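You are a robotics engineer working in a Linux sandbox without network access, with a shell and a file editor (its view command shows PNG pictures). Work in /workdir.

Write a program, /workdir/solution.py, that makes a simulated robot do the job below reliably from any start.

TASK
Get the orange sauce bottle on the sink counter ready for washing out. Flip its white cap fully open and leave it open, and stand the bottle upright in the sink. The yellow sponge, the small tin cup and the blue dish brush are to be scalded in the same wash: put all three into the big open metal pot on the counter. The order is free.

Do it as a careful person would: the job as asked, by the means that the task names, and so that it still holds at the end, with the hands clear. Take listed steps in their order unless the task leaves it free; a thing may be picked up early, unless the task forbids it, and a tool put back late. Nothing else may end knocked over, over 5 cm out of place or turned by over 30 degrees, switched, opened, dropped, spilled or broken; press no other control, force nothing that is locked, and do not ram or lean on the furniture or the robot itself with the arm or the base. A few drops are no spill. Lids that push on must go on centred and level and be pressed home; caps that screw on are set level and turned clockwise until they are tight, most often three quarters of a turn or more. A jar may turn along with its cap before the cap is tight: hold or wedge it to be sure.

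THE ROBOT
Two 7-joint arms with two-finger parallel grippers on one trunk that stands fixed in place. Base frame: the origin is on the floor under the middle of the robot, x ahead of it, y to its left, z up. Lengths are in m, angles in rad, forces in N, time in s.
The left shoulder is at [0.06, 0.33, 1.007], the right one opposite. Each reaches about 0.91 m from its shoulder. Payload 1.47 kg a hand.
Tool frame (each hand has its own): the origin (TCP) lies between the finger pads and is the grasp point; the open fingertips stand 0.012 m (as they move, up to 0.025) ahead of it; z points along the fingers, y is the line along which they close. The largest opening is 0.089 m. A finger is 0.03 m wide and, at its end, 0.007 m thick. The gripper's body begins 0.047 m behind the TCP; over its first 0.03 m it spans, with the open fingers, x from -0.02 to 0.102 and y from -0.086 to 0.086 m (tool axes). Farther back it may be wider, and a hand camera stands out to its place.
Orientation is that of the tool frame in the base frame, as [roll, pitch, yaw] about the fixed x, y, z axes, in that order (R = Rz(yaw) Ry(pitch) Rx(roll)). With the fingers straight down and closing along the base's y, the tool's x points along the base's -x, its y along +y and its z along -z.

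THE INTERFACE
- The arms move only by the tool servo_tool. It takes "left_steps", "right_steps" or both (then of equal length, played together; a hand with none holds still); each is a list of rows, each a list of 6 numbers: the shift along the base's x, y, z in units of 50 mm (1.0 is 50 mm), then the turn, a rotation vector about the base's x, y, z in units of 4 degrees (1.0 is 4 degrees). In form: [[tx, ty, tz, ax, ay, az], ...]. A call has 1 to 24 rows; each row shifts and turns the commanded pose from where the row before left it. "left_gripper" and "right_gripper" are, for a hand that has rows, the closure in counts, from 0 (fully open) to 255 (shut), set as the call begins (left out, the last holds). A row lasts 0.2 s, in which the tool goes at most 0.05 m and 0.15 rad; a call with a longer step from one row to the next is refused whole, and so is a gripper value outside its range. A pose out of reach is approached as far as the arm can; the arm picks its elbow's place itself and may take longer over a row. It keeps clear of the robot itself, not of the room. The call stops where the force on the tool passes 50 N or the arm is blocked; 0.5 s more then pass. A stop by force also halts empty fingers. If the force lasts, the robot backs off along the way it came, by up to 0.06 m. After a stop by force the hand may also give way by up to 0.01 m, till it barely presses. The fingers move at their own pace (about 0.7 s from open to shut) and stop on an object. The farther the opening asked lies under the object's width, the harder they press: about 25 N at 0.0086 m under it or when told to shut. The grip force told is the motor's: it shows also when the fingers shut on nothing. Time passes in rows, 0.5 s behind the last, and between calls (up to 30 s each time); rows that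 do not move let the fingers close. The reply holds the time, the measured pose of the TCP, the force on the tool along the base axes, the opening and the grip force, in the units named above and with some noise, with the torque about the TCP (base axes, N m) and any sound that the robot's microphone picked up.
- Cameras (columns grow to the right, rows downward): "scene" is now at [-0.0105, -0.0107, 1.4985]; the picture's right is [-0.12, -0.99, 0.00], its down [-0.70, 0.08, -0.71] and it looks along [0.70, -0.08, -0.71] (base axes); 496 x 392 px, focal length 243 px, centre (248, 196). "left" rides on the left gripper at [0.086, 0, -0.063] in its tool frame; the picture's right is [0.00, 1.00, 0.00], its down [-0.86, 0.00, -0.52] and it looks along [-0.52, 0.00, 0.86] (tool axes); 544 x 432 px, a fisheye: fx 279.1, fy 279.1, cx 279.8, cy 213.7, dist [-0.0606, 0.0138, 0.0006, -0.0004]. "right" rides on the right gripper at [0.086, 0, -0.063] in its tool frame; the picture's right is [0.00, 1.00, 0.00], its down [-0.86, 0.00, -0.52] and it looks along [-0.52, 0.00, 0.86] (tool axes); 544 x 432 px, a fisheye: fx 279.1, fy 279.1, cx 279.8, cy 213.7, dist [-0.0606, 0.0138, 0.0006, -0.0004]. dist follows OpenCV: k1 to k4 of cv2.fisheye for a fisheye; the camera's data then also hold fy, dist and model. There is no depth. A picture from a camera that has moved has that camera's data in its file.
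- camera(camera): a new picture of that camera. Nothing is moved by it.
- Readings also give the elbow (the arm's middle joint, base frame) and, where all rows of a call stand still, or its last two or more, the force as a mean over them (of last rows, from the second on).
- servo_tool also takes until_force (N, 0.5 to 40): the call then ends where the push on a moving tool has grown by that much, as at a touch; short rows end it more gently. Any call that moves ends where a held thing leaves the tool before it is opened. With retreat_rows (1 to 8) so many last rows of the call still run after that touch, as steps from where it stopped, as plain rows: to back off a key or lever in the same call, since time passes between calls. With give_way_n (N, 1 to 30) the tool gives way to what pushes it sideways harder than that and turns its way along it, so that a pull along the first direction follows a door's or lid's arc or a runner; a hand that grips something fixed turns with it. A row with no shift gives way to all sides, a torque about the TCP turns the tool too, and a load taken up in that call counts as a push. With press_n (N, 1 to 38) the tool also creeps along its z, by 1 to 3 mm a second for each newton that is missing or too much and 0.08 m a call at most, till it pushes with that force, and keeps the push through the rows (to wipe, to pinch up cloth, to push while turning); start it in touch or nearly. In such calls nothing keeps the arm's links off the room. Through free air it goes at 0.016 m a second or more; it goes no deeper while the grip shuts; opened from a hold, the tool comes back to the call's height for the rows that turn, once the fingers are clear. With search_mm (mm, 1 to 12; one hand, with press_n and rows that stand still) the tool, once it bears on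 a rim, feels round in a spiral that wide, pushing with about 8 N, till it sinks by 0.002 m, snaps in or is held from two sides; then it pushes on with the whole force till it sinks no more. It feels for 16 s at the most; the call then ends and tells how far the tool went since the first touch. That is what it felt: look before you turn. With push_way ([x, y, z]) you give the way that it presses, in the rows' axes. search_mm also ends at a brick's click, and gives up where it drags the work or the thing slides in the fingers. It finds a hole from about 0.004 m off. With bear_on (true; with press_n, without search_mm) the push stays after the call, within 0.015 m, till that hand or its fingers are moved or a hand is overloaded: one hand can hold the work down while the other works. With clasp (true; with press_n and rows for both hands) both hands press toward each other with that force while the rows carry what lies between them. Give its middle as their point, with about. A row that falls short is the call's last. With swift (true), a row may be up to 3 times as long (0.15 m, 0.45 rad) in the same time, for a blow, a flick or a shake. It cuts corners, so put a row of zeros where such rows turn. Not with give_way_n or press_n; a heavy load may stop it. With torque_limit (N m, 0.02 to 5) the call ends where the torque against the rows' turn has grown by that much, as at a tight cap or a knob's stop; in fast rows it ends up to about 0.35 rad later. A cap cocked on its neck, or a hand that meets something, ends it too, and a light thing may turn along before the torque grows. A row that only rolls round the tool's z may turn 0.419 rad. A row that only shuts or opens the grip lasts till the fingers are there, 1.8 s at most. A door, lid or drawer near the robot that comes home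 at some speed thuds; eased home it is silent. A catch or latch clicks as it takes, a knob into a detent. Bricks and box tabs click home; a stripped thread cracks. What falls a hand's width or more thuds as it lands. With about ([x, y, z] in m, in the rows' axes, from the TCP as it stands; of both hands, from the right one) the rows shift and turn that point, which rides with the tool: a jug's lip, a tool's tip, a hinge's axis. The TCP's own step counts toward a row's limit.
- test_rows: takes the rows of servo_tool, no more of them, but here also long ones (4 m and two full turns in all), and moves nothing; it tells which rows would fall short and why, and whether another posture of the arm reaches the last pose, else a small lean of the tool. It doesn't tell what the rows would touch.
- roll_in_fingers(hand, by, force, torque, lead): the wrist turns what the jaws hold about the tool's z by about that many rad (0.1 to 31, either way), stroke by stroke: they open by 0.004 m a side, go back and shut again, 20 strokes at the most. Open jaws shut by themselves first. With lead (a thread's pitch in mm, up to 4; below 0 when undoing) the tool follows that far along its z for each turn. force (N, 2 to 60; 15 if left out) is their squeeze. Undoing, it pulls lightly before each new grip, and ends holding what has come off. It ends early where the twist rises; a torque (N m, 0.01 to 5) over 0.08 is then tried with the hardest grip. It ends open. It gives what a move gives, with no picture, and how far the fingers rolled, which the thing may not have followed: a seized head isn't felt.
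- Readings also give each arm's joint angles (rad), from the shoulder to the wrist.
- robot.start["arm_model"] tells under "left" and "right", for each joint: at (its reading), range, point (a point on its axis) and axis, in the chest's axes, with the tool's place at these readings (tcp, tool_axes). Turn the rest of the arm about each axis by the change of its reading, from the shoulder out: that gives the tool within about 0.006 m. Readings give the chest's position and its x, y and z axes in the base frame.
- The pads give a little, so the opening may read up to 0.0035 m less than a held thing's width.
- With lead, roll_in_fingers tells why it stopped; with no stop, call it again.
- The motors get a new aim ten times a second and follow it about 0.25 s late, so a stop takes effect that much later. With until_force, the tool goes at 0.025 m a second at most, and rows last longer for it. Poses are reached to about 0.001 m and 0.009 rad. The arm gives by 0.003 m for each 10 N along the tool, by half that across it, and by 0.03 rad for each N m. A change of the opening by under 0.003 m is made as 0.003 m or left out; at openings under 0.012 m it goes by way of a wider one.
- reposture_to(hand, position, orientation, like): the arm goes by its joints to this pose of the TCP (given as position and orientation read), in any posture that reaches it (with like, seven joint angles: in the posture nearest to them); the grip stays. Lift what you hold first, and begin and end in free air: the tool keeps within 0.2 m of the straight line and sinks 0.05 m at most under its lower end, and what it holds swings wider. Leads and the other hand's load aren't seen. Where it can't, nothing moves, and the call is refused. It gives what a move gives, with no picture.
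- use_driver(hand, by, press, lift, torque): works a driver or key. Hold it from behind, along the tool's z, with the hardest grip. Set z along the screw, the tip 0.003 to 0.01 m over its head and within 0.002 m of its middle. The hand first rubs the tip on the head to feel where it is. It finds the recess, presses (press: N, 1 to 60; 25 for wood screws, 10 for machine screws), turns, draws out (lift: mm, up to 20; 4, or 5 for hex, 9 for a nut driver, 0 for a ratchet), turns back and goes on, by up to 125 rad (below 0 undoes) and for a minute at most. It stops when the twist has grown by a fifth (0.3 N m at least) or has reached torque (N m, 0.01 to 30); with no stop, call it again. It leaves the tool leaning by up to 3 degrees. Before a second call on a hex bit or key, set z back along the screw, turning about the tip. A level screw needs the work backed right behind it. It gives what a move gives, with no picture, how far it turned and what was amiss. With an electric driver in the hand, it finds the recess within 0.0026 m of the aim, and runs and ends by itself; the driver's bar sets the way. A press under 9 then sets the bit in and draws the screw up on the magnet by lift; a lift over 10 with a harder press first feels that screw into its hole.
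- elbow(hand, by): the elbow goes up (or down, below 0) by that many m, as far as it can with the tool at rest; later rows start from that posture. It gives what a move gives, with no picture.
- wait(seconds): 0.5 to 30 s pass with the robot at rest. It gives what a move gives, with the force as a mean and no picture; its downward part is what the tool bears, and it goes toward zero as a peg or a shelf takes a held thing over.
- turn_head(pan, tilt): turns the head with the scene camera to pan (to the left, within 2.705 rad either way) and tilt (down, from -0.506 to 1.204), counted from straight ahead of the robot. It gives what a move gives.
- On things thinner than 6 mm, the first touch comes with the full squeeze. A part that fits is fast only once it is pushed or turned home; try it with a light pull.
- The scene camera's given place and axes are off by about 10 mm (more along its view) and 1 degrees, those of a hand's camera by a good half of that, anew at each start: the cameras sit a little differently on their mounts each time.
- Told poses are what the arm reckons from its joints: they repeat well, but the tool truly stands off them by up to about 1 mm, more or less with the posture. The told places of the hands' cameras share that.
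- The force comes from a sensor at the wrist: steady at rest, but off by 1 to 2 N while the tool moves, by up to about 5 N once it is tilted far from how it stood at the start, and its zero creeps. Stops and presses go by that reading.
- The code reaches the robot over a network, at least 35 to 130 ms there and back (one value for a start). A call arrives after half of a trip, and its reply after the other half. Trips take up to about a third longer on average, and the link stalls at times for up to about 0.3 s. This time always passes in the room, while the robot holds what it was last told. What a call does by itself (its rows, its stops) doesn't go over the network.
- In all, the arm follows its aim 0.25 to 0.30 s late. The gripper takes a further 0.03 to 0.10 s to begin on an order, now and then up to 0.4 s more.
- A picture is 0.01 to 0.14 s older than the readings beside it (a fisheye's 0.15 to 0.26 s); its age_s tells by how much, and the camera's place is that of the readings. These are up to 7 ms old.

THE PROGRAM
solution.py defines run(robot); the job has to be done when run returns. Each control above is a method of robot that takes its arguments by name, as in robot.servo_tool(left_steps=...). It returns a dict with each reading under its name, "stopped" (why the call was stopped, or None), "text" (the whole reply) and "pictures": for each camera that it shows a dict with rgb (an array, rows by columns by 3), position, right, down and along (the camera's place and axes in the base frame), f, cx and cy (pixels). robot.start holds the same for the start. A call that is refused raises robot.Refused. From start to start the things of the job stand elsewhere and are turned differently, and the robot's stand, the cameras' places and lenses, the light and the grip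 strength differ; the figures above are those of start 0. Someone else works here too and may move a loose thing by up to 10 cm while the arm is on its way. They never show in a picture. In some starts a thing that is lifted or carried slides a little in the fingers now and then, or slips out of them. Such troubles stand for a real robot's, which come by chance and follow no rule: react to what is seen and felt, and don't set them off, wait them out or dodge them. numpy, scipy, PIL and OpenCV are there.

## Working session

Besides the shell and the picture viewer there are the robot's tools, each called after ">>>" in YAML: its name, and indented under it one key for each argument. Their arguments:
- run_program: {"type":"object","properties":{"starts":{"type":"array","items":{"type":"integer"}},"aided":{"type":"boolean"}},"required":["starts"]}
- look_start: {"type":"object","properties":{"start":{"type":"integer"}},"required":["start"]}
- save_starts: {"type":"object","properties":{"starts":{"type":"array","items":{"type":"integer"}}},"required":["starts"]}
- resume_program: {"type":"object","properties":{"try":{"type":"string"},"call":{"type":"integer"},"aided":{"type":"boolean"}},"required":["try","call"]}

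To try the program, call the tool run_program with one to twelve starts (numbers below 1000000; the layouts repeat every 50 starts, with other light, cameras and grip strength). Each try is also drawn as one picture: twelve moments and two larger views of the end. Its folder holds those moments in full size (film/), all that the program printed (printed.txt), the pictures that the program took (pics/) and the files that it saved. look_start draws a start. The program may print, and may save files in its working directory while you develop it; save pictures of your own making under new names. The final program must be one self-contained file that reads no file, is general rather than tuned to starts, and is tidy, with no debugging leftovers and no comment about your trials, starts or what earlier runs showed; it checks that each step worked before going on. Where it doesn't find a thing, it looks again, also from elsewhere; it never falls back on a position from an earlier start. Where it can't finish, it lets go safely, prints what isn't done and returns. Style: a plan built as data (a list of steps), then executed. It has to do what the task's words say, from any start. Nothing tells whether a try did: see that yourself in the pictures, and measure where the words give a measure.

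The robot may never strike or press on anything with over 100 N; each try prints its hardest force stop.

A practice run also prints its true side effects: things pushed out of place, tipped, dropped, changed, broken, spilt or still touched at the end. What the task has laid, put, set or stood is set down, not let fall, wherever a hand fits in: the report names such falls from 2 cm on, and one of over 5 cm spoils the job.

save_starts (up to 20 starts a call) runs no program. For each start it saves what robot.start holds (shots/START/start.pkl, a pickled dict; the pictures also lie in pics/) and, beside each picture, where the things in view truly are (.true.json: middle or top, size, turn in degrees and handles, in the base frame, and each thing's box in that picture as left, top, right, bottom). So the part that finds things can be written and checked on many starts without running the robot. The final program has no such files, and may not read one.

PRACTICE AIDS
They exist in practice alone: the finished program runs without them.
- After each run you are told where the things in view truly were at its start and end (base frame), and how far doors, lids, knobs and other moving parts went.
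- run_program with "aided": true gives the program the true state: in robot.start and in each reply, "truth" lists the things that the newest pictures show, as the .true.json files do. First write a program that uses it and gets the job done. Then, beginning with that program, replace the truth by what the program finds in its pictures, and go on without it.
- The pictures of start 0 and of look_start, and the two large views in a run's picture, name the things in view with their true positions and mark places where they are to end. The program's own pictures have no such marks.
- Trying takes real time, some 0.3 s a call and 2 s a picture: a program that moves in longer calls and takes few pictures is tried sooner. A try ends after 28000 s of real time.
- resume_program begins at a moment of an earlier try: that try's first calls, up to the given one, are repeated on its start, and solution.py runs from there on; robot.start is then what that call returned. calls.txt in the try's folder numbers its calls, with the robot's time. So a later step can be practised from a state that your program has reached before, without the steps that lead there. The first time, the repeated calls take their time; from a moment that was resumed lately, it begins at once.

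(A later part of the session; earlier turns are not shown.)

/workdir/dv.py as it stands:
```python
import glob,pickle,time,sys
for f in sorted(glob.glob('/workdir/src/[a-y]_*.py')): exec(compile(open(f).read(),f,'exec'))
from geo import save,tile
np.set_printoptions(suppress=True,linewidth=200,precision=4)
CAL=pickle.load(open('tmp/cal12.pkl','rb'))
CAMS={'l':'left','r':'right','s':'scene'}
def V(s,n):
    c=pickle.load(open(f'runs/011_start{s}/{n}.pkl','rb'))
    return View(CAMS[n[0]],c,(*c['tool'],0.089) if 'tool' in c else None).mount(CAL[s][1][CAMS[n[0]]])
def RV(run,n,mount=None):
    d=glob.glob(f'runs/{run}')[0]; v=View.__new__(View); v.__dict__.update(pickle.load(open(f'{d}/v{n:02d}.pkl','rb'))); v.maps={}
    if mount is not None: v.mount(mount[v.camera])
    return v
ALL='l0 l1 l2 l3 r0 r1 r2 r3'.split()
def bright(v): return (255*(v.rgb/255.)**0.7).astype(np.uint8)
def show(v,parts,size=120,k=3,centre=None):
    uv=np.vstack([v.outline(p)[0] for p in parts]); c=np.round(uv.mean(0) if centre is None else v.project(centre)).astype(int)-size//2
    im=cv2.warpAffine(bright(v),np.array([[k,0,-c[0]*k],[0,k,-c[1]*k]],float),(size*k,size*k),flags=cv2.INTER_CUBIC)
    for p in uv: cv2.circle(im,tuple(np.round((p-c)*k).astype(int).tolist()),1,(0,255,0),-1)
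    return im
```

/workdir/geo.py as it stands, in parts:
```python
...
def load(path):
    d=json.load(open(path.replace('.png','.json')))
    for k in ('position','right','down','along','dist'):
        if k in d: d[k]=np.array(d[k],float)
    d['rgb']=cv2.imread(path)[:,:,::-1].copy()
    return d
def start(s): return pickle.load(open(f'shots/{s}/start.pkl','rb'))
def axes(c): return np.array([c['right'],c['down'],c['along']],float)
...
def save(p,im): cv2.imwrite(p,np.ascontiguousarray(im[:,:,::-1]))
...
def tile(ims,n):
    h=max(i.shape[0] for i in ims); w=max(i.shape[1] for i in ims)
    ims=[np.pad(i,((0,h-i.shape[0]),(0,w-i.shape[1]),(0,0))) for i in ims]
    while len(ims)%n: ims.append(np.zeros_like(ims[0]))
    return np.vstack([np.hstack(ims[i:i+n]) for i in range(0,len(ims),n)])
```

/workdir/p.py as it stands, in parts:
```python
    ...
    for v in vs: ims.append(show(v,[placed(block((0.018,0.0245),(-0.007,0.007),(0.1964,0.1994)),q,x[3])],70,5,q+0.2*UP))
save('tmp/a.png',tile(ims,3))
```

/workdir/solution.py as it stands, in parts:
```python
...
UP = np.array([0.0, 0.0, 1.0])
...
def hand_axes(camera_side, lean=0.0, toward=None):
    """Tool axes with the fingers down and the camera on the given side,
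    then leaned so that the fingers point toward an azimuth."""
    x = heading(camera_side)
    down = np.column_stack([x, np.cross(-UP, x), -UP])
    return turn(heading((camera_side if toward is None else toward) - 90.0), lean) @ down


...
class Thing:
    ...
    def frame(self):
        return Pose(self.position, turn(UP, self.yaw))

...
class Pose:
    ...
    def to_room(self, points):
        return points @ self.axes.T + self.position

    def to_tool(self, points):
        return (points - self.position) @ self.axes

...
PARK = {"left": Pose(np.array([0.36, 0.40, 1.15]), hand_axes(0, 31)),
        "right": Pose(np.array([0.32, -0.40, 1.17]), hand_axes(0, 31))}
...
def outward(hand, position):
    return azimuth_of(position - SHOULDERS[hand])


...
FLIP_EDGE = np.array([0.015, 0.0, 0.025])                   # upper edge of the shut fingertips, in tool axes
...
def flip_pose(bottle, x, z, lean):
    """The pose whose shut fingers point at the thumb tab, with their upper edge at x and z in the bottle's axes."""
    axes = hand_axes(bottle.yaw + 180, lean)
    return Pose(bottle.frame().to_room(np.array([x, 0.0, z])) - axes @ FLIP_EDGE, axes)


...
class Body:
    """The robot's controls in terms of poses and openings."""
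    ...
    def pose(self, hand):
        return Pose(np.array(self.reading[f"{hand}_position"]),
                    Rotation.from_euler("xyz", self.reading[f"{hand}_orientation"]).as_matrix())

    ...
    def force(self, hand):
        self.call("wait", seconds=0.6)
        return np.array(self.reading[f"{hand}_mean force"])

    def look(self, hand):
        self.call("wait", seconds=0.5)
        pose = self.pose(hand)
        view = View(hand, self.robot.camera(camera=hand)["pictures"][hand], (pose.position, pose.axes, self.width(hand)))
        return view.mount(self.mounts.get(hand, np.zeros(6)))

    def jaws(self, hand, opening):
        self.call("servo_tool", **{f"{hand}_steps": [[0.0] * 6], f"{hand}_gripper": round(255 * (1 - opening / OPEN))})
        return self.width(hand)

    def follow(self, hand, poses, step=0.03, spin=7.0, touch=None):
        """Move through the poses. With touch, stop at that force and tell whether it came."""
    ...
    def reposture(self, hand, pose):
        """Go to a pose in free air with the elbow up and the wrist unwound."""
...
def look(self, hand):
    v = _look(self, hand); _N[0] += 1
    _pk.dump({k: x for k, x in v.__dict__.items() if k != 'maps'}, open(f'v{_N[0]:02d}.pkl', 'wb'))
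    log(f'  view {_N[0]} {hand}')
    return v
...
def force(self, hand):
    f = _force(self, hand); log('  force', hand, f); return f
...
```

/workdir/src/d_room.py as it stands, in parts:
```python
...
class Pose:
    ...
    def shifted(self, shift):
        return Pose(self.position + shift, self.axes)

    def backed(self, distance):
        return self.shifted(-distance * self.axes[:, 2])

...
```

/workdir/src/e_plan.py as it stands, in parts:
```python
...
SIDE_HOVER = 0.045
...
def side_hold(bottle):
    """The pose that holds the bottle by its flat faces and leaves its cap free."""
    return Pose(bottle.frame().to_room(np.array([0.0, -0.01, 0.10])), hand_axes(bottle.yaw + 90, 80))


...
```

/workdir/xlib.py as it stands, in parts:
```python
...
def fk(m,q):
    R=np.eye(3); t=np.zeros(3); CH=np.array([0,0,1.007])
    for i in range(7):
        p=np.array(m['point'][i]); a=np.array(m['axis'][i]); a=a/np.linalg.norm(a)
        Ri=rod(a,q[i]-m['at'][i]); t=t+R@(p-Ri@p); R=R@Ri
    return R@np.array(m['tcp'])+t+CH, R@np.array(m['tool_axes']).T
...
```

```bash
cd /workdir; cat > tmp/exp_head.py <<'E'

np.set_printoptions(suppress=True, linewidth=200, precision=4)
def snap(body, hand, name):
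    v = body.look(hand); cv2.imwrite(name + '.png', cv2.cvtColor((255*(v.rgb/255.)**0.7).astype(np.uint8), cv2.COLOR_RGB2BGR)); return v
def Q(body, h): return np.round(body.reading[h + '_joint angles'], 2)
def edge(body, bottle): return (bottle.frame().to_tool(body.pose('right').to_room(FLIP_EDGE)) * 1000).round(1)
def truth(body):
    return [(t.get('name', '')[-8:], {k: v for k, v in t.items() if k in ('middle', 'turned_to', 'angle', 'turn')}) for t in body.reading.get('truth', []) if 'bottle' in str(t)]
E
cat > tmp/exp1.py <<'E'
def run(robot):
    body = Body(robot)
    bottle = Thing('bottle', np.array([0.4755, 0.0543, 0.8298]), -145.0)
    body.jaws('right', 0.0); body.reposture('right', PARK['right']); print(Q(body, 'right'))
    p = np.array([0.40, -0.12, 1.12]); az = outward('right', p)
    body.follow('right', [Pose(p, hand_axes(az, 31))]); print(Q(body, 'right'))
    body.follow('right', [Pose(p - 0.04 * UP, hand_axes(az, 75))]); print(Q(body, 'right'))
    body.follow('right', [flip_pose(bottle, 0.06, 0.2, 72), flip_pose(bottle, 0.03, 0.187, 72)], 0.015, 4); print(Q(body, 'right'))
    snap(body, 'left', 'e0'); snap(body, 'right', 'er'); print(robot.camera(camera='left').get('truth'))
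    f0, l0 = body.force('right'), body.force('left')
    ax = bottle.frame().axes
    def show(tag):
        f = body.force('right'); print(tag, edge(body, bottle), 'F', ((f - f0) @ ax).round(1), 'L', ((np.array(body.reading['left_mean force']) - l0) @ ax).round(1), (bottle.frame().to_tool(body.pose('left').position) * 1000).round(1))
    for x in (0.024, 0.021, 0.019, 0.018, 0.017, 0.016):
        body.follow('right', [flip_pose(bottle, x, 0.187, 72)], 0.001); show('in')
    snap(body, 'left', 'e1')
    for k, z in enumerate(np.arange(0.189, 0.215, 0.002)):
        body.follow('right', [flip_pose(bottle, 0.0165, z, 72)], 0.001); show(f'up {z:.3f}')
        if k % 2: snap(body, 'left', f'e{k+2}')
E
cat src/[a-f]_*.py tmp/exp_head.py tmp/exp1.py > solution.py; python3 -m py_compile solution.py
```

```text
(no output)
```

>>> resume_program:
  try: "015_start8"
  call: 198
  aided: true

```text
start 8: the program ran to its end; ended at 464 s after 64 calls; force stops 0; side effects: ketchup bottle is still touched; picture: runs/016_start8/film.png
truly, at the start (base frame, m): 
truly, at the end (base frame, m): burger sauce bottle flip lid middle [0.493, 0.065, 1.048], turned to 79.6 degrees (shut 0.0, open 150.0); burger sauce bottle middle [0.475, 0.054, 0.928], turned -56.0 degrees; kitchen sink top [0.668, -0.225, 0.703], turned 0.0 degrees; stock pot middle [0.677, 0.135, 0.92], turned -50.0 degrees; dish brush middle [0.682, 0.138, 0.901], turned -48.0 degrees
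truly, parts that move: burger sauce bottle flip lid turns from 0 (shut) to 150 (open) degrees: -0 at the start, -0 to 79.6 on the way, 79.6 at the end; tap spout turns from -45 (shut) to 45 (open) degrees: 0 at the start, 0 to 0 on the way, 0 at the end; kitchen tap turns from 0 (shut) to 180 (open) degrees: -0 at the start, -0 to -0 on the way, -0 at the end
0.475, 0.055, 0.928], 'size': [0.082, 0.052, 0.195], 'yaw': -56.0, 'tilt': 0, 'foot_top_z': [0.83, 1.025]}, {'name': 'kitchen sink', 'top': [0.668, -0.225, 0.703], 'size': [0.22, 0.32], 'yaw': 0.0}, {'name': 'kitchen sponge', 'centre': [0.651, 0.183, 0.848], 'corners': [[0.658, 0.237, 0.85], [0.602, 0.208, 0.85], [0.644, 0.128, 0.85], [0.7, 0.157, 0.85]], 'top_z': 0.862}, {'name': 'stock pot', 'centre': [0.677, 0.135, 0.92], 'size': [0.287, 0.244, 0.18], 'yaw': -50.0, 'tilt': 0, 'foot_top_z': [0.83, 1.01], 'handles': [[0.588, 0.241, 0.99], [0.766, 0.029, 0.99]]}, {'name': 'tin cup', 'centre': [0.655, 0.087, 0.861], 'size': [0.08, 0.076, 0.055], 'yaw': 6.0, 'tilt': 180, 'foot_top_z': [0.834, 0.889]}, {'name': 'dish brush', 'centre': [0.682, 0.138, 0.901], 'size': [0.25, 0.05, 0.039], 'yaw': -48.0, 'tilt': 27, 'foot_top_z': [0.825, 0.977], 'handles': [[0.64, 0.183, 0.924]]}]
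in [ 23.4  -0.7 186.8] F [-0.  -0.  -0.2] L [-0.2  0.1  0. ] [  0.2 -10.4  99.5]
in [ 21.7  -0.4 186.9] F [-0.2  0.  -0.2] L [-0.2  0.1  0.1] [  0.2 -10.4  99.5]
in [ 19.2   0.1 186.6] F [ 0.1  0.  -0. ] L [-0.1  0.1  0. ] [  0.2 -10.4  99.5]
in [ 18.2   0.7 186.8] F [2.7 0.8 0.1] L [-1.6 -0.   0.1] [ -0.2 -10.5  99.5]
in [ 17.7   0.4 186.9] F [4.7 0.8 0.6] L [-3.   0.8  0. ] [ -0.4 -10.6  99.7]
in [ 16.7  -0.1 187.3] F [5.9 1.6 0.2] L [-3.5  0.7  0.1] [ -1.1 -10.7  99.8]
up 0.189 [ 17.   -0.1 187.2] F [ 5.2  1.1 -1.8] L [-3.4  0.5  0.2] [ -1.  -10.8  99.7]
up 0.191 [ 15.6  -0.2 190.2] F [ 5.7  1.2 -2.3] L [-4.1 -0.1  0.2] [ -1.8 -10.7  99.6]
up 0.193 [ 16.2  -0.7 194.3] F [ 4.4  0.5 -1.9] L [-3.7  0.2  0.2] [ -1.5 -10.5  99.6]
up 0.195 [ 16.1  -0.3 194.8] F [ 4.3 -0.2 -2.3] L [-3.8  0.8  0.1] [ -1.6 -10.3  99.6]
up 0.197 [ 16.2   0.1 196. ] F [ 3.4 -0.3 -2.9] L [-3.1  0.9  0.1] [ -1.1 -10.1  99.7]
up 0.199 [ 17.2   0.6 196.5] F [ 2.6 -0.3 -6.8] L [-1.8  1.   0.6] [ -0.1  -9.7 100.3]
up 0.201 [ 16.    0.7 200.8] F [  2.3   0.6 -12.4] L [-1.5 -0.1  6.1] [ -1.1  -9.  104. ]
up 0.203 [ 16.3   0.8 202.8] F [  1.5   1.2 -15.3] L [-0.6 -0.6  8.9] [ -0.5  -8.3 105.8]
up 0.205 [ 16.2   0.  207. ] F [-0.1 -0.1 -0.1] L [ 2.2 -0.1 -1.9] [  1.1 -10.3  99.2]
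up 0.207 [ 15.5  -0.7 210.6] F [ 0.   0.1 -0.4] L [ 1.7  0.  -2.5] [  1.  -10.2  99.2]
up 0.209 [ 16.3  -0.1 209.8] F [ 0.  -0.  -0.2] L [ 1.7 -0.1 -2.6] [  1.  -10.2  99.2]
up 0.211 [ 16.3  -0.2 209.6] F [ 0.3 -0.1 -0.2] L [ 1.7 -0.  -2.5] [  1.  -10.2  99.2]
up 0.213 [ 16.6   0.3 213.9] F [-0.3  0.1 -0.6] L [ 1.7 -0.  -2.6] [  1.  -10.2  99.2]
```

```bash
cd /workdir; ls runs/016_start8; head -c 900 runs/016_start8/printed.txt; python3 - <<'E'
from dv import *
ims=[]
for n in ('e0','e1','e5','e7','e9','e11'):
    im=cv2.cvtColor(cv2.imread(f'runs/016_start8/{n}.png'),cv2.COLOR_BGR2RGB)[0:200,130:460]
    im=cv2.resize(im,None,fx=1.7,fy=1.7,interpolation=cv2.INTER_CUBIC); cv2.putText(im,n,(4,20),0,0.7,(0,255,0),2); ims.append(im)
save('tmp/a.png',tile(ims,3))
E
```

```text
calls.txt
e0.png
e1.png
e11.png
e13.png
e3.png
e5.png
e7.png
e9.png
er.png
film
film.png
pics
printed.txt
solution.py
[-0.04 -1.11 -0.17  2.42 -0.07  1.28 -0.15]
[ 0.31 -0.69  0.18  2.4   0.2   0.89 -0.16]
[ 0.77 -0.72 -0.06  3.08  0.33 -0.55 -0.29]
[ 0.79  0.01  0.18  2.73  0.45 -0.89 -0.18]
[{'name': 'burger sauce bottle flip lid', 'centre': [0.475, 0.054, 1.03], 'handles': [[0.457, 0.042, 1.027]], 'moves': 'turns', 'axis': [-0.55, 0.83, 0.0], 'pivot': [0.492, 0.066, 1.027], 'now': -0.0, 'shut_open': [0.0, 150.0]}, {'name': 'burger sauce bottle', 'centre': [0.475, 0.055, 0.928], 'size': [0.082, 0.052, 0.195], 'yaw': -56.0, 'tilt': 0, 'foot_top_z': [0.83, 1.025]}, {'name': 'kitchen sink', 'top': [0.668, -0.225, 0.703], 'size': [0.22, 0.32], 'yaw': 0.0}, {'name': 'kitchen sponge', 'centre': [0.651, 0.183, 0.848], 'corners': [[0.658, 0.237, 0.85], [0.602, 0.208, 0.85], [0.644, 0.128, 0.85], [0.7, 0.157, 0.85]], 'top_z': 0.862}, {'name': 'stock pot', 'centre': [0.677, 0.135, 0.92], 'size': [0.287, 0.244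, 
```

View /workdir/tmp/a.png

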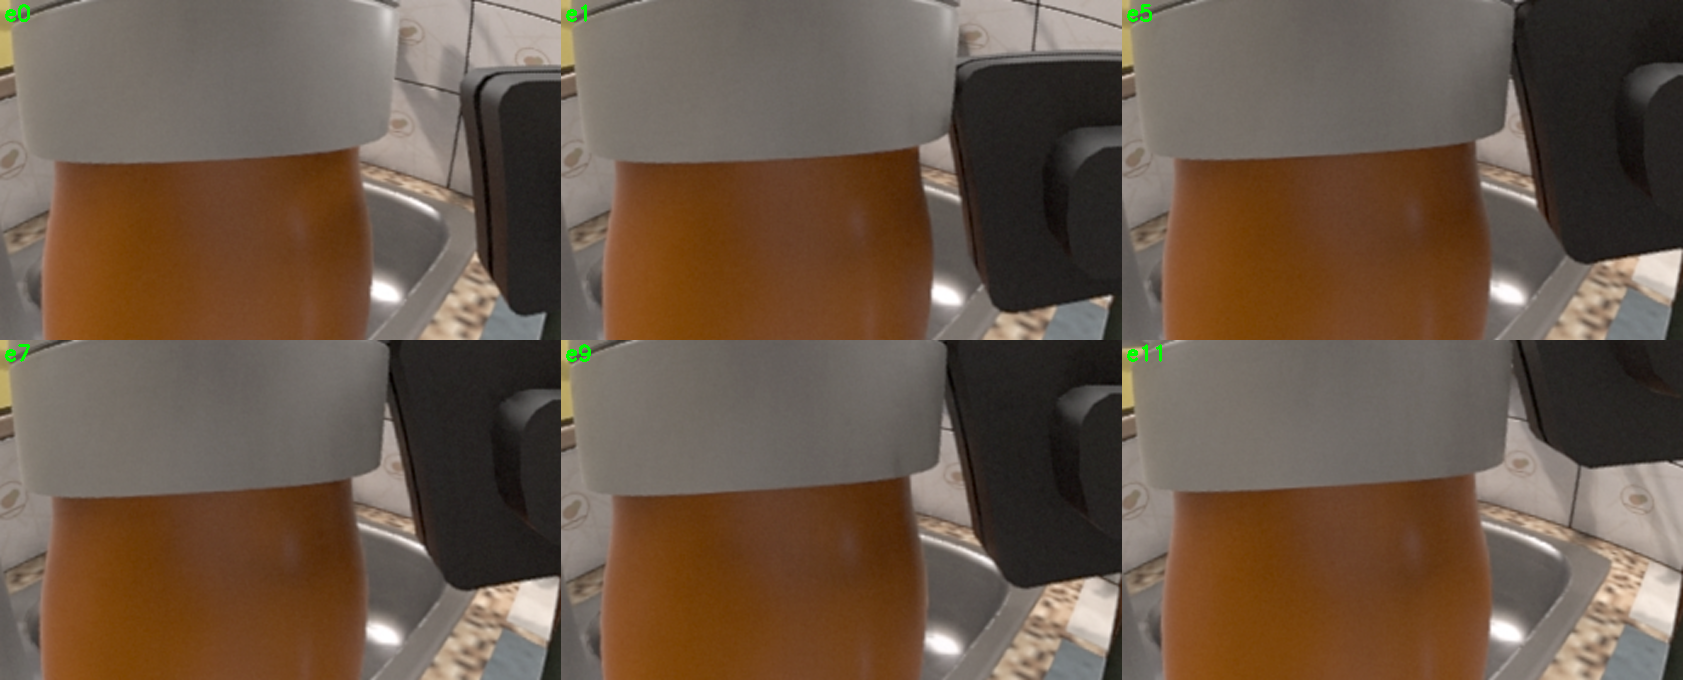

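```bash
cd /workdir; for s in 2 3 4 5 8 9 12 13; do echo "== $s"; awk '/SET bottle/{s=1} s' runs/015_start$s/log.txt | grep -E '(servo|repos) left' | head -13 | grep -v 'n=1 ' | sed -e 's/.*left n=/n=/' -e 's/g=.*side/side/' -e 's/F .* q / q /' -e 's/stopped.*//'; done; python3 - <<'E'
import pickle
s=pickle.load(open('/workdir/shots/0/start.pkl','rb')); print(s['arm_model']['right']['range'], s['arm_model']['left']['range'])
E
echo; cat runs/015_start*/log.txt | grep -E 'servo (left|right)' | python3 -c "
import sys,re,numpy as np
for l in sys.stdin:
    q=np.array(re.search(r' q \[(.*?)\]',l)[1].split(),float)
    if abs(q[4])>1.3: print(re.search(r'(left|right)',l)[1],re.search(r'-> (.*) reach',l)[1],q)
" | awk 'NR%4==1' | head -40
```

```text
== 2
n=11 side -99 turn -72 lean [-22.   3.] reach 0.051  q [ 0.03  0.3   0.53  1.28  0.21  1.46 -1.2 ]
n=23 side -61 turn -36 lean [-70. -39.] reach 0.322  q [ 0.05  0.12  0.39  2.45  2.35  0.92 -2.76]
n=9 side -61 turn -33 lean [-71. -39.] reach 0.280  q [ 0.1   0.25  0.41  2.3   2.4   0.86 -2.82]
n=4 side -61 turn -37 lean [-70. -39.] reach 0.320  q [ 0.05  0.12  0.38  2.44  2.34  0.93 -2.76]
n=9 side -61 turn -37 lean [-70. -39.] reach 0.319  q [ 0.08 -0.26  0.38  2.35  2.06  0.73 -2.2 ]
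n=19 side -0 turn -20 lean [ -0. -31.] reach 0.299  q [-0.62 -0.99  0.13  2.44  0.4   1.23 -0.57]
n=0 side -0 turn -20 lean [ -0. -31.] reach 0.300  q [-0.03 -1.   -0.17  2.45 -0.06  1.15 -0.16]
== 3
n=2 side 30 turn 59 lean [-0. -0.] reach 0.027  q [ 0.64  0.34 -0.18  1.07  0.06  1.74  0.99]
n=24 side -54 turn -44 lean [-65. -41.] reach 0.335  q [ 1.33 -0.73 -0.76  2.45  1.25  0.15 -1.73]
n=9 side -58 turn -48 lean [-68. -42.] reach 0.373  q [ 1.73 -0.41 -1.53  2.57  2.06  0.73 -2.87]
n=9 side -61 turn -47 lean [-70. -39.] reach 0.334  q [ 2.09 -0.46 -1.79  2.44  2.09  0.69 -2.91]
n=4 side -61 turn -52 lean [-70. -39.] reach 0.368  q [ 1.76 -0.4  -1.58  2.55  1.97  0.77 -2.81]
n=9 side -61 turn -52 lean [-70. -39.] reach 0.355  q [ 1.31 -0.67 -0.87  2.47  1.59  0.35 -2.2 ]
n=19 side 0 turn -20 lean [ -0. -31.] reach 0.297  q [-0.23 -0.97 -0.07  2.44  0.1   1.15 -0.3 ]
n=0 side 0 turn -19 lean [ -0. -31.] reach 0.299  q [-0.05 -1.   -0.16  2.45 -0.05  1.15 -0.16]
== 4
n=2 side -157 turn -119 lean [-0. -0.] reach 0.097  q [ 2.47 -0.64 -1.22  1.52 -0.62  1.82 -1.58]
n=24 side -67 turn -43 lean [-53. -43.] reach 0.400  q [ 1.4  -1.17 -0.83  2.69 -1.25  0.36  0.27]
n=12 side -51 turn -30 lean [-62. -51.] reach 0.463  q [ 1.52 -1.62 -1.81  2.8  -2.97  0.34  1.19]
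n=10 side -51 turn -26 lean [-62. -50.] reach 0.418  q [ 1.72 -1.69 -1.81  2.69 -2.98  0.43  1.18]
n=4 side -51 turn -30 lean [-63. -50.] reach 0.463  q [ 1.53 -1.61 -1.81  2.79 -2.96  0.32  1.19]
n=9 side -51 turn -31 lean [-62. -50.] reach 0.464  q [ 1.45 -1.29 -1.11  2.73 -2.17  0.21  1.16]
n=17 side -0 turn -20 lean [ -0. -31.] reach 0.300  q [-0.64 -0.46  0.11  1.96 -2.8  -1.18  2.55]
n=0 side 0 turn -19 lean [  0. -31.] reach 0.300  q [-0.04 -1.   -0.17  2.45 -0.06  1.14 -0.15]
== 5
n=11 side -99 turn -72 lean [-22.   3.] reach 0.054  q [ 0.19  0.26  0.32  1.29  0.28  1.47 -1.24]
n=24 side -59 turn -33 lean [-69. -42.] reach 0.325  q [ 0.24  0.1   0.22  2.47  2.41  0.92 -2.78]
n=9 side -56 turn -26 lean [-66. -45.] reach 0.285  q [ 0.3   0.22  0.25  2.33  2.56  0.84 -2.87]
n=3 side -56 turn -29 lean [-67. -45.] reach 0.327  q [ 0.26  0.09  0.22  2.48  2.5   0.9  -2.81]
n=9 side -56 turn -29 lean [-66. -45.] reach 0.330  q [ 0.3  -0.27  0.24  2.35  2.19  0.57 -2.28]
n=18 side -0 turn -20 lean [ -0. -31.] reach 0.300  q [-0.48 -0.98  0.06  2.44  0.29  1.19 -0.47]
n=0 side -0 turn -20 lean [ -0. -31.] reach 0.300  q [-0.03 -1.   -0.17  2.45 -0.06  1.15 -0.16]
== 8
n=2 side -153 turn -119 lean [-0. -0.] reach 0.068  q [ 0.37  0.1   0.25  1.39 -0.02  1.65 -2.05]
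n=24 side -67 turn -52 lean [-59. -39.] reach 0.365  q [ 0.55 -0.65 -0.1   2.54  1.4   0.47 -1.82]
n=11 side -57 turn -44 lean [-67. -44.] reach 0.423  q [ 0.51 -0.19 -0.28  2.79  2.22  0.99 -2.75]
n=2 side -53 turn -38 lean [-64. -48.] reach 0.425  q [ 0.53 -0.22 -0.25  2.81  2.35  0.96 -2.8 ]
n=9 side -53 turn -33 lean [-64. -48.] reach 0.383  q [ 0.57 -0.06 -0.2   2.69  2.45  0.96 -2.82]
n=4 side -53 turn -37 lean [-64. -48.] reach 0.427  q [ 0.52 -0.22 -0.24  2.81  2.34  0.95 -2.79]
n=9 side -53 turn -37 lean [-64. -48.] reach 0.420  q [ 0.59 -0.65 -0.15  2.65  1.97  0.47 -2.19]
n=18 side 0 turn -20 lean [ -0. -31.] reach 0.299  q [-0.41 -0.97  0.02  2.44  0.24  1.17 -0.43]
n=0 side -0 turn -20 lean [ -0. -31.] reach 0.299  q [-0.04 -1.   -0.17  2.45 -0.06  1.15 -0.16]
== 9
n=2 side -153 turn -119 lean [ 0. -0.] reach 0.068  q [ 0.37  0.1   0.26  1.39 -0.03  1.66 -2.05]
n=24 side -65 turn -47 lean [-57. -42.] reach 0.371  q [ 0.61 -0.67 -0.09  2.56  1.4   0.35 -1.78]
n=11 side -53 turn -38 lean [-64. -48.] reach 0.425  q [ 0.53 -0.22 -0.26  2.81  2.34  0.96 -2.8 ]
n=10 side -54 turn -34 lean [-65. -47.] reach 0.384  q [ 0.58 -0.07 -0.21  2.68  2.42  0.96 -2.81]
n=4 side -53 turn -39 lean [-65. -47.] reach 0.426  q [ 0.52 -0.21 -0.26  2.81  2.31  0.96 -2.77]
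n=9 side -53 turn -38 lean [-65. -47.] reach 0.418  q [ 0.58 -0.65 -0.15  2.65  1.94  0.5  -2.17]
n=18 side -0 turn -19 lean [  0. -31.] reach 0.300  q [-0.41 -0.98  0.04  2.45  0.24  1.17 -0.43]
n=0 side -0 turn -20 lean [  0. -31.] reach 0.300  q [-0.04 -1.   -0.17  2.45 -0.06  1.15 -0.16]
== 12
n=2 side -161 turn -119 lean [-0.  0.] reach 0.071  q [ 0.47  0.08  0.29  1.41 -0.02  1.66 -2.06]
n=24 side -74 turn -46 lean [-58. -36.] reach 0.373  q [ 0.7  -0.71 -0.02  2.59  1.26  0.32 -1.66]
n=12 side -58 turn -34 lean [-68. -42.] reach 0.437  q [ 0.58 -0.28 -0.13  2.86  2.43  0.92 -2.81]
n=10 side -57 turn -26 lean [-67. -44.] reach 0.393  q [ 0.62 -0.12 -0.07  2.73  2.59  0.93 -2.88]
n=3 side -57 turn -31 lean [-67. -44.] reach 0.437  q [ 0.57 -0.29 -0.11  2.87  2.48  0.91 -2.83]
n=9 side -56 turn -30 lean [-67. -44.] reach 0.435  q [ 0.71 -0.7  -0.07  2.67  2.12  0.38 -2.26]
n=18 side 0 turn -19 lean [  0. -31.] reach 0.301  q [-0.32 -0.98 -0.02  2.45  0.17  1.16 -0.36]
n=0 side 0 turn -19 lean [  0. -31.] reach 0.299  q [-0.03 -1.   -0.17  2.45 -0.06  1.15 -0.15]
== 13
n=2 side -150 turn -119 lean [-0. -0.] reach 0.034  q [ 0.26  0.31  0.38  1.13 -0.11  1.72 -2.01]
n=24 side -64 turn -49 lean [-56. -43.] reach 0.330  q [ 0.35 -0.48  0.04  2.4   1.54  0.51 -1.91]
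n=11 side -53 turn -40 lean [-64. -49.] reach 0.379  q [ 0.29 -0.05 -0.06  2.65  2.31  1.   -2.74]
n=9 side -55 turn -39 lean [-66. -46.] reach 0.337  q [ 0.32  0.09 -0.03  2.51  2.33  0.99 -2.75]
n=3 side -55 turn -43 lean [-66. -46.] reach 0.376  q [ 0.27 -0.03 -0.07  2.63  2.23  1.03 -2.72]
n=9 side -55 turn -43 lean [-66. -46.] reach 0.370  q [ 0.29 -0.43 -0.02  2.52  1.92  0.72 -2.17]
n=18 side 0 turn -20 lean [ -0. -31.] reach 0.300  q [-0.51 -0.98  0.08  2.44  0.31  1.19 -0.49]
n=0 side 0 turn -19 lean [ -0. -31.] reach 0.300  q [-0.03 -1.   -0.17  2.45 -0.06  1.14 -0.15]
[[-3.05433, 3.05433], [-2.02458, 2.05949], [-3.05433, 3.05433], [-0.05236, 3.15905], [-3.05433, 3.05433], [-1.65806, 3.10669], [-3.05433, 3.05433]] [[-3.05433, 3.05433], [-2.02458, 2.05949], [-3.05433, 3.05433], [-0.05236, 3.15905], [-3.05433, 3.05433], [-1.65806, 3.10669], [-3.05433, 3.05433]]

left [0.5032 0.0463 1.1539] side -71 turn -51 lean [-61. -36.] [ 0.34 -0.37  0.09  2.31  1.55  0.59 -1.94]
left [0.5228 0.0131 0.9309] side -59 turn -37 lean [-69. -41.] [ 0.34  0.15  0.05  2.42  2.35  0.95 -2.74]
left [0.5048 0.0049 0.9371] side -61 turn -37 lean [-70. -39.] [ 0.06  0.12  0.36  2.45  2.34  0.93 -2.76]
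left [ 0.5264 -0.034   0.9299] side -61 turn -34 lean [-70. -39.] [ 0.12  0.25  0.38  2.31  2.38  0.87 -2.8 ]
left [0.3979 0.0528 0.9387] side -57 turn -30 lean [-67. -44.] [ 0.59 -0.28 -0.12  2.87  2.49  0.92 -2.84]
left [0.3986 0.0531 0.9403] side -57 turn -31 lean [-67. -44.] [ 0.57 -0.29 -0.11  2.87  2.48  0.91 -2.83]
left [0.4988 0.1012 0.9372] side -55 turn -43 lean [-65. -46.] [ 0.28 -0.04 -0.07  2.63  2.23  1.02 -2.71]
left [0.4992 0.1019 0.9381] side -55 turn -43 lean [-66. -46.] [ 0.27 -0.03 -0.07  2.63  2.23  1.03 -2.72]
left [ 0.5256 -0.0386  0.9308] side -61 turn -33 lean [-71. -39.] [ 0.1   0.25  0.41  2.3   2.4   0.86 -2.82]
left [0.505  0.0004 1.1103] side -61 turn -37 lean [-70. -39.] [ 0.08 -0.26  0.38  2.35  2.06  0.73 -2.2 ]
left [0.521  0.0659 0.932 ] side -61 turn -47 lean [-70. -39.] [ 2.09 -0.47 -1.8   2.44  2.07  0.69 -2.9 ]
left [0.3947 0.0974 0.9369] side -51 turn -30 lean [-62. -51.] [ 1.52 -1.62 -1.81  2.8  -2.97  0.34  1.19]
left [0.4234 0.0634 0.9287] side -51 turn -26 lean [-63. -50.] [ 1.73 -1.68 -1.8   2.69 -2.98  0.42  1.2 ]
left [0.5018 0.0017 0.9356] side -59 turn -33 lean [-69. -42.] [ 0.24  0.1   0.22  2.47  2.41  0.92 -2.78]
left [ 0.5245 -0.0369  0.9275] side -56 turn -26 lean [-67. -45.] [ 0.29  0.22  0.25  2.33  2.56  0.85 -2.86]
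left [0.495  0.0005 0.9364] side -58 turn -32 lean [-68. -42.] [ 0.99  0.09 -0.53  2.5   2.45  0.96 -2.74]
left [ 0.4961 -0.0002  0.9359] side -58 turn -32 lean [-68. -42.] [ 1.05  0.1  -0.59  2.49  2.44  0.96 -2.73]
left [ 0.5158 -0.0382  0.9289] side -58 turn -28 lean [-68. -43.] [ 1.06  0.22 -0.53  2.37  2.55  0.94 -2.73]
left [0.4922 0.     1.1083] side -57 turn -30 lean [-67. -43.] [ 1.1  -0.31 -0.48  2.34  2.2   0.41 -2.46]
left [ 0.5232 -0.0365  0.9308] side -56 turn -25 lean [-66. -46.] [ 0.13  0.22  0.42  2.34  2.58  0.82 -2.91]
right [ 0.5799 -0.2193  1.099 ] side -0 turn -15 lean [ -0. -31.] [-1.57 -1.26  1.01  1.98  1.33  1.46 -0.56]
right [0.4355 0.141  1.0838] side -4 turn -56 lean [ 0. -0.] [-1.74 -1.27  0.95  0.93  1.69  2.24  0.49]
right [0.3641 0.0501 1.0421] side -4 turn -56 lean [0. 0.] [-1.4  -1.56  0.81  1.67  1.46  2.33  0.1 ]
right [ 0.6333 -0.3257  0.9038] side -29 turn -29 lean [-0. -0.] [-2.22 -1.5   1.26  1.6   1.49  1.87 -0.2 ]
right [ 0.5393 -0.3275  0.9621] side 1 turn 0 lean [  0. -45.] [-1.52 -1.68  1.21  2.6   1.97  1.4  -0.97]
left [0.4431 0.0973 0.9378] side -53 turn -38 lean [-64. -48.] [ 0.53 -0.22 -0.25  2.81  2.35  0.96 -2.8 ]
right [0.4735 0.0527 1.066 ] side 37 turn -9 lean [ 30. -40.] [ 0.92  0.08 -0.05  1.78  2.74 -0.46 -2.62]
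right [0.4869 0.0629 1.0624] side 37 turn -8 lean [ 30. -40.] [ 0.88  0.13 -0.03  1.71  2.79 -0.46 -2.7 ]
right [0.4928 0.0661 1.055 ] side 37 turn -8 lean [ 30. -40.] [ 0.89  0.16 -0.04  1.7   2.77 -0.45 -2.66]
right [0.428  0.019  1.1017] side 37 turn -9 lean [ 30. -40.] [ 0.88 -0.11  0.02  1.88  2.76 -0.55 -2.64]
right [0.4346 0.0167 1.121 ] side 43 turn -0 lean [ 15. -16.] [ 0.58  0.39  0.28  1.07  3.   -1.31 -3.06]
right [ 0.3205 -0.4011  1.1694] side 0 turn 24 lean [ -0. -31.] [-1.94  0.92  2.67  2.04  2.38 -1.53 -2.46]
right [ 0.4814 -0.1494  1.0995] side -70 turn -94 lean [ 3. -9.] [-0.16  0.49  1.    1.19  2.67 -1.51 -1.19]
right [ 0.3193 -0.4003  1.1694] side -0 turn 24 lean [  0. -31.] [-1.94  0.93  2.67  2.04  2.38 -1.53 -2.44]
left [0.446  0.0927 1.1529] side -65 turn -47 lean [-57. -42.] [ 0.61 -0.67 -0.09  2.56  1.4   0.35 -1.78]
left [0.4692 0.0623 0.9312] side -54 turn -34 lean [-65. -47.] [ 0.57 -0.07 -0.22  2.68  2.42  0.97 -2.8 ]
right [0.4422 0.0304 1.0539] side 35 turn -11 lean [ 30. -42.] [-0.44 -0.72  1.18  2.38  1.4   0.39 -0.83]
right [ 0.5385 -0.2408  0.963 ] side 11 turn -0 lean [  8. -44.] [-0.55 -0.29  0.9   2.54  1.37  0.06 -1.11]
```

```bash
cd /workdir; cat > tmp/ikb.py <<'E'
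import sys; sys.path.insert(0,'/workdir')
from dv import *
import xlib
M=pickle.load(open('shots/0/start.pkl','rb'))['arm_model']
def ik(h,pose,like):
    m=M[h]; like=np.array(like,float)
    def f(q):
        p,R=xlib.fk(m,q); return np.r_[(p-pose.position)*100,Rotation.from_matrix(R@pose.axes.T).as_rotvec()*20,0.3*(q[2]-like[2]),0.01*(q-like)]
    r=least_squares(f,like); return r.x.round(2), round(float(np.linalg.norm(r.fun[:6])),2)
if __name__=='__main__':
  for d in ((-0.1,0.05),(-0.1,0),(-0.1,-0.05),(0,-0.05),(0.05,0.1),(0,0.05),(-0.15,0.05)):
    for yaw in (-150,-140):
        b=Thing('bottle',np.array([0.718+d[0]-0.19,-0.275+d[1]+0.28,0.83]),yaw); h=side_hold(b)
        print(d,yaw)
        for nm,p in (('hover',h.backed(SIDE_HOVER)),('stage',h.backed(SIDE_HOVER).shifted(0.19*UP))):
            print('   L',nm,*ik('left',p,[0,-0.2,0,2.7,-0.7,-0.9,0.3]),*ik('left',p,[0.3,0,0,2.6,2.3,0.9,-2.7]))
        print('   R',*ik('right',flip_pose(b,0.045,0.187,72),[0.7,-0.1,0,2.8,0,-0.9,0]),*ik('right',flip_pose(b,-0.06,0.24,65),[0.7,-0.1,0,2.8,0,-0.6,0]),*ik('right',flip_pose(b,0.05,0.30,65),[0.7,-0.1,0,2.8,0,-0.6,0]))
E
python3 tmp/ikb.py
```

```text
(-0.1, 0.05) -150
   L hover [ 0.04  0.41  0.    2.83 -0.99 -1.45 -0.09] 0.0 [ 0.22 -0.32 -0.    2.92  2.16  1.06 -2.69] 0.0
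   L stage [-0.07 -0.3  -0.    2.65 -1.37 -1.12  0.79] 0.0 [ 0.34 -0.82  0.    2.75  1.73  0.7  -1.93] 0.0
   R [ 1.29 -0.03  0.    2.76  0.92 -0.98 -0.34] 0.0 [ 1.13  0.02  0.    2.29  1.23 -0.58 -0.88] 0.0 [ 0.87 -0.63  0.    2.57 -1.3   0.32  1.44] 0.0
(-0.1, 0.05) -140
   L hover [ 0.26  0.39  0.    2.95 -0.6  -1.56 -0.12] 0.0 [ 0.41 -0.42  0.    2.98  2.54  0.89 -2.82] 0.0
   L stage [ 0.03 -0.5  -0.    2.81 -1.17 -0.92  0.77] 0.0 [ 0.63 -0.86  0.    2.74  2.04  0.27 -2.1 ] 0.0
   R [ 1.04 -0.14  0.    2.9   0.42 -0.9  -0.16] 0.0 [ 1.   -0.08  0.    2.45  0.68 -0.44 -0.5 ] 0.0 [ 0.67 -0.64  0.01  2.66 -0.99 -0.03  0.99] 0.0
(-0.1, 0) -150
   L hover [ 0.27  0.42  0.    2.8  -0.77 -1.45 -0.06] 0.0 [ 0.43 -0.25  0.    2.85  2.38  0.97 -2.77] 0.0
   L stage [ 0.13 -0.3   0.    2.65 -1.21 -0.99  0.74] 0.0 [ 0.57 -0.71  0.    2.67  1.93  0.5  -2.07] 0.0
   R [ 1.21 -0.18  0.    2.93  0.82 -0.97 -0.3 ] 0.0 [ 1.06 -0.13  0.    2.47  1.09 -0.54 -0.78] 0.0 [ 0.72 -0.8   0.    2.72 -1.09  0.21  1.18] 0.0
(-0.1, 0) -140
   L hover [ 0.5   0.4   0.    2.89 -0.37 -1.54 -0.05] 0.0 [ 0.59 -0.31  0.    2.89  2.77  0.86 -2.94] 0.0
   L stage [ 0.29 -0.48  0.    2.82 -0.88 -0.78  0.6 ] 0.0 [ 0.74 -0.7   0.    2.6   2.43  0.19 -2.46] 0.0
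   R [ 0.85 -0.29  0.    3.04  0.19 -0.88 -0.08] 0.0 [ 0.83 -0.22  0.    2.62  0.32 -0.41 -0.24] 0.0 [ 0.69 -0.82  0.    2.84 -0.28 -0.02  0.28] 0.0
(-0.1, -0.05) -150
   L hover [ 0.47  0.43  0.    2.74 -0.58 -1.42 -0.02] 0.0 [ 0.59 -0.16  0.    2.76  2.57  0.92 -2.85] 0.0
   L stage [ 0.33 -0.27  0.    2.64 -1.01 -0.88  0.64] 0.0 [ 0.73 -0.57  0.    2.55  2.17  0.38 -2.26] 0.0
   R [ 1.09 -0.36  0.    3.09  0.7  -0.92 -0.27] 0.0 [ 0.95 -0.28  0.    2.63  0.93 -0.49 -0.68] 0.0 [ 0.62 -0.98  0.    2.88 -0.66  0.15  0.7 ] 0.0
(-0.1, -0.05) -140
   L hover [ 0.69  0.42  0.    2.8  -0.18 -1.47 -0.01] 0.0 [ 0.73 -0.19  0.    2.78  2.96  0.84 -3.04] 0.0
   L stage [ 0.58 -0.4   0.    2.79 -0.46 -0.69  0.31] 0.0 [ 0.81 -0.55  0.    2.47  2.78  0.18 -2.8 ] 0.0
   R [ 0.5  -0.43 -0.    3.15 -0.25 -0.84  0.11] 0.0 [ 0.54 -0.33 -0.    2.72 -0.39 -0.4   0.29] 0.0 [ 0.68 -0.99 -0.    2.92  0.2   0.08 -0.21] 0.0
(0, -0.05) -150
   L hover [ 0.3   0.55  0.    2.41 -0.77 -1.26  0.13] 0.0 [ 0.44  0.09  0.    2.47  2.38  0.94 -2.75] 0.0
   L stage [ 0.23  0.05  0.    2.29 -1.12 -0.92  0.72] 0.0 [ 0.52 -0.27  0.    2.32  2.02  0.58 -2.19] 0.0
   R [ 0.59 -0.12 -0.    2.88  0.09 -0.88 -0.03] 0.0 [ 0.59 -0.06 -0.    2.46  0.16 -0.39 -0.12] 0.0 [ 0.48 -0.58  0.    2.71 -0.3  -0.13  0.29] 0.0
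(0, -0.05) -140
   L hover [ 0.46  0.51  0.    2.52 -0.42 -1.29  0.05] 0.0 [ 0.55  0.05  0.    2.51  2.72  0.85 -2.91] 0.0
   L stage [ 0.37 -0.08  0.    2.48 -0.74 -0.78  0.49] 0.0 [ 0.64 -0.29  0.    2.3   2.4   0.34 -2.47] 0.0
   R [ 0.26 -0.08 -0.    2.83 -0.53 -0.91  0.2 ] 0.0 [ 0.32 -0.01 -0.    2.36 -0.85 -0.46  0.64] 0.0 [ 0.66 -0.57 -0.    2.57  1.26  0.04 -1.28] 0.0
(0.05, 0.1) -150
   L hover [-0.14  0.62 -0.    2.23 -1.25 -1.3   0.28] 0.0 [-0.01  0.13 -0.    2.44  1.92  1.15 -2.6 ] 0.0
   L stage [-0.16  0.2  -0.    2.07 -1.47 -1.18  0.89] 0.0 [ 0.02 -0.25 -0.    2.33  1.68  1.01 -2.06] 0.0
   R [ 0.91  0.26  0.    2.37  0.53 -0.79 -0.27] 0.0 [ 0.91  0.41 -0.    1.7   1.38 -0.36 -1.19] 0.0 [ 1.02  0.04  0.    1.96  1.69 -0.45 -1.48] 0.0
(0.05, 0.1) -140
   L hover [-0.06  0.54  0.    2.44 -0.96 -1.3   0.14] 0.0 [ 0.09  0.04 -0.    2.55  2.19  1.03 -2.69] 0.0
   L stage [-0.12  0.04 -0.    2.3  -1.28 -1.04  0.78] 0.0 [ 0.16 -0.36 -0.    2.42  1.86  0.74 -2.1 ] 0.0
   R [ 0.7   0.22 -0.    2.43  0.   -0.77 -0.  ] 0.0 [ 0.7   0.32 -0.    1.97  0.   -0.28 -0.  ] 0.0 [ 0.7  -0.11  0.    2.32  0.03 -0.2  -0.03] 0.0
(0, 0.05) -150
   L hover [ 0.    0.53  0.    2.46 -1.07 -1.32  0.14] 0.0 [ 0.15  0.01 -0.    2.59  2.09  1.08 -2.66] 0.0
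   L stage [-0.05  0.03 -0.    2.3  -1.36 -1.11  0.81] 0.0 [ 0.21 -0.41 -0.    2.46  1.78  0.84 -2.06] 0.0
   R [ 0.93  0.08  0.    2.62  0.52 -0.87 -0.22] 0.0 [ 0.9   0.17 -0.    2.12  0.96 -0.42 -0.75] 0.0 [ 0.6  -0.34  0.    2.35 -1.49  0.07  1.52] 0.0
(0, 0.05) -140
   L hover [ 0.13  0.47  0.    2.63 -0.75 -1.36  0.03] 0.0 [ 0.27 -0.08 -0.    2.67  2.4   0.96 -2.78] 0.0
   L stage [ 0.03 -0.13 -0.    2.5  -1.13 -0.95  0.7 ] 0.0 [ 0.38 -0.49  0.    2.51  2.01  0.54 -2.16] 0.0
   R [ 0.67  0.05 -0.    2.68 -0.03 -0.84  0.01] 0.0 [ 0.67  0.12  0.    2.25 -0.07 -0.36  0.05] 0.0 [ 0.79 -0.35 -0.01  2.53  0.41 -0.19 -0.37] 0.0
(-0.15, 0.05) -150
   L hover [ 0.09  0.39  0.    3.   -0.93 -1.54 -0.2 ] 0.0 [ 0.3  -0.54 -0.    3.08  2.21  0.98 -2.66] 0.0
   L stage [-0.09 -0.49 -0.    2.79 -1.41 -1.13  0.85] 0.0 [ 0.49 -1.06  0.    2.89  1.65  0.55 -1.77] 0.0
   R [ 1.5  -0.05  0.    2.78  1.14 -1.05 -0.39] 0.0 [ 1.27 -0.04  0.    2.34  1.36 -0.68 -0.93] 0.0 [ 1.07 -0.74  0.    2.64 -1.25  0.52  1.46] 0.0
(-0.15, 0.05) -140
   L hover [ 0.39  0.41  0.    3.09 -0.48 -1.71 -0.16] 0.0 [ 0.54 -0.65  0.    3.12  2.66  0.77 -2.85] 0.0
   L stage [ 0.01 -0.73 -0.    2.92 -1.27 -0.89  0.91] 0.0 [ 0.85 -1.04 -0.    2.8   2.15  0.03 -2.15] 0.0
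   R [ 1.3  -0.2   0.    2.95  0.73 -0.95 -0.27] 0.0 [ 1.17 -0.14  0.    2.49  1.   -0.51 -0.73] 0.0 [ 0.83 -0.8   0.    2.73 -1.02  0.14  1.08] 0.0
```

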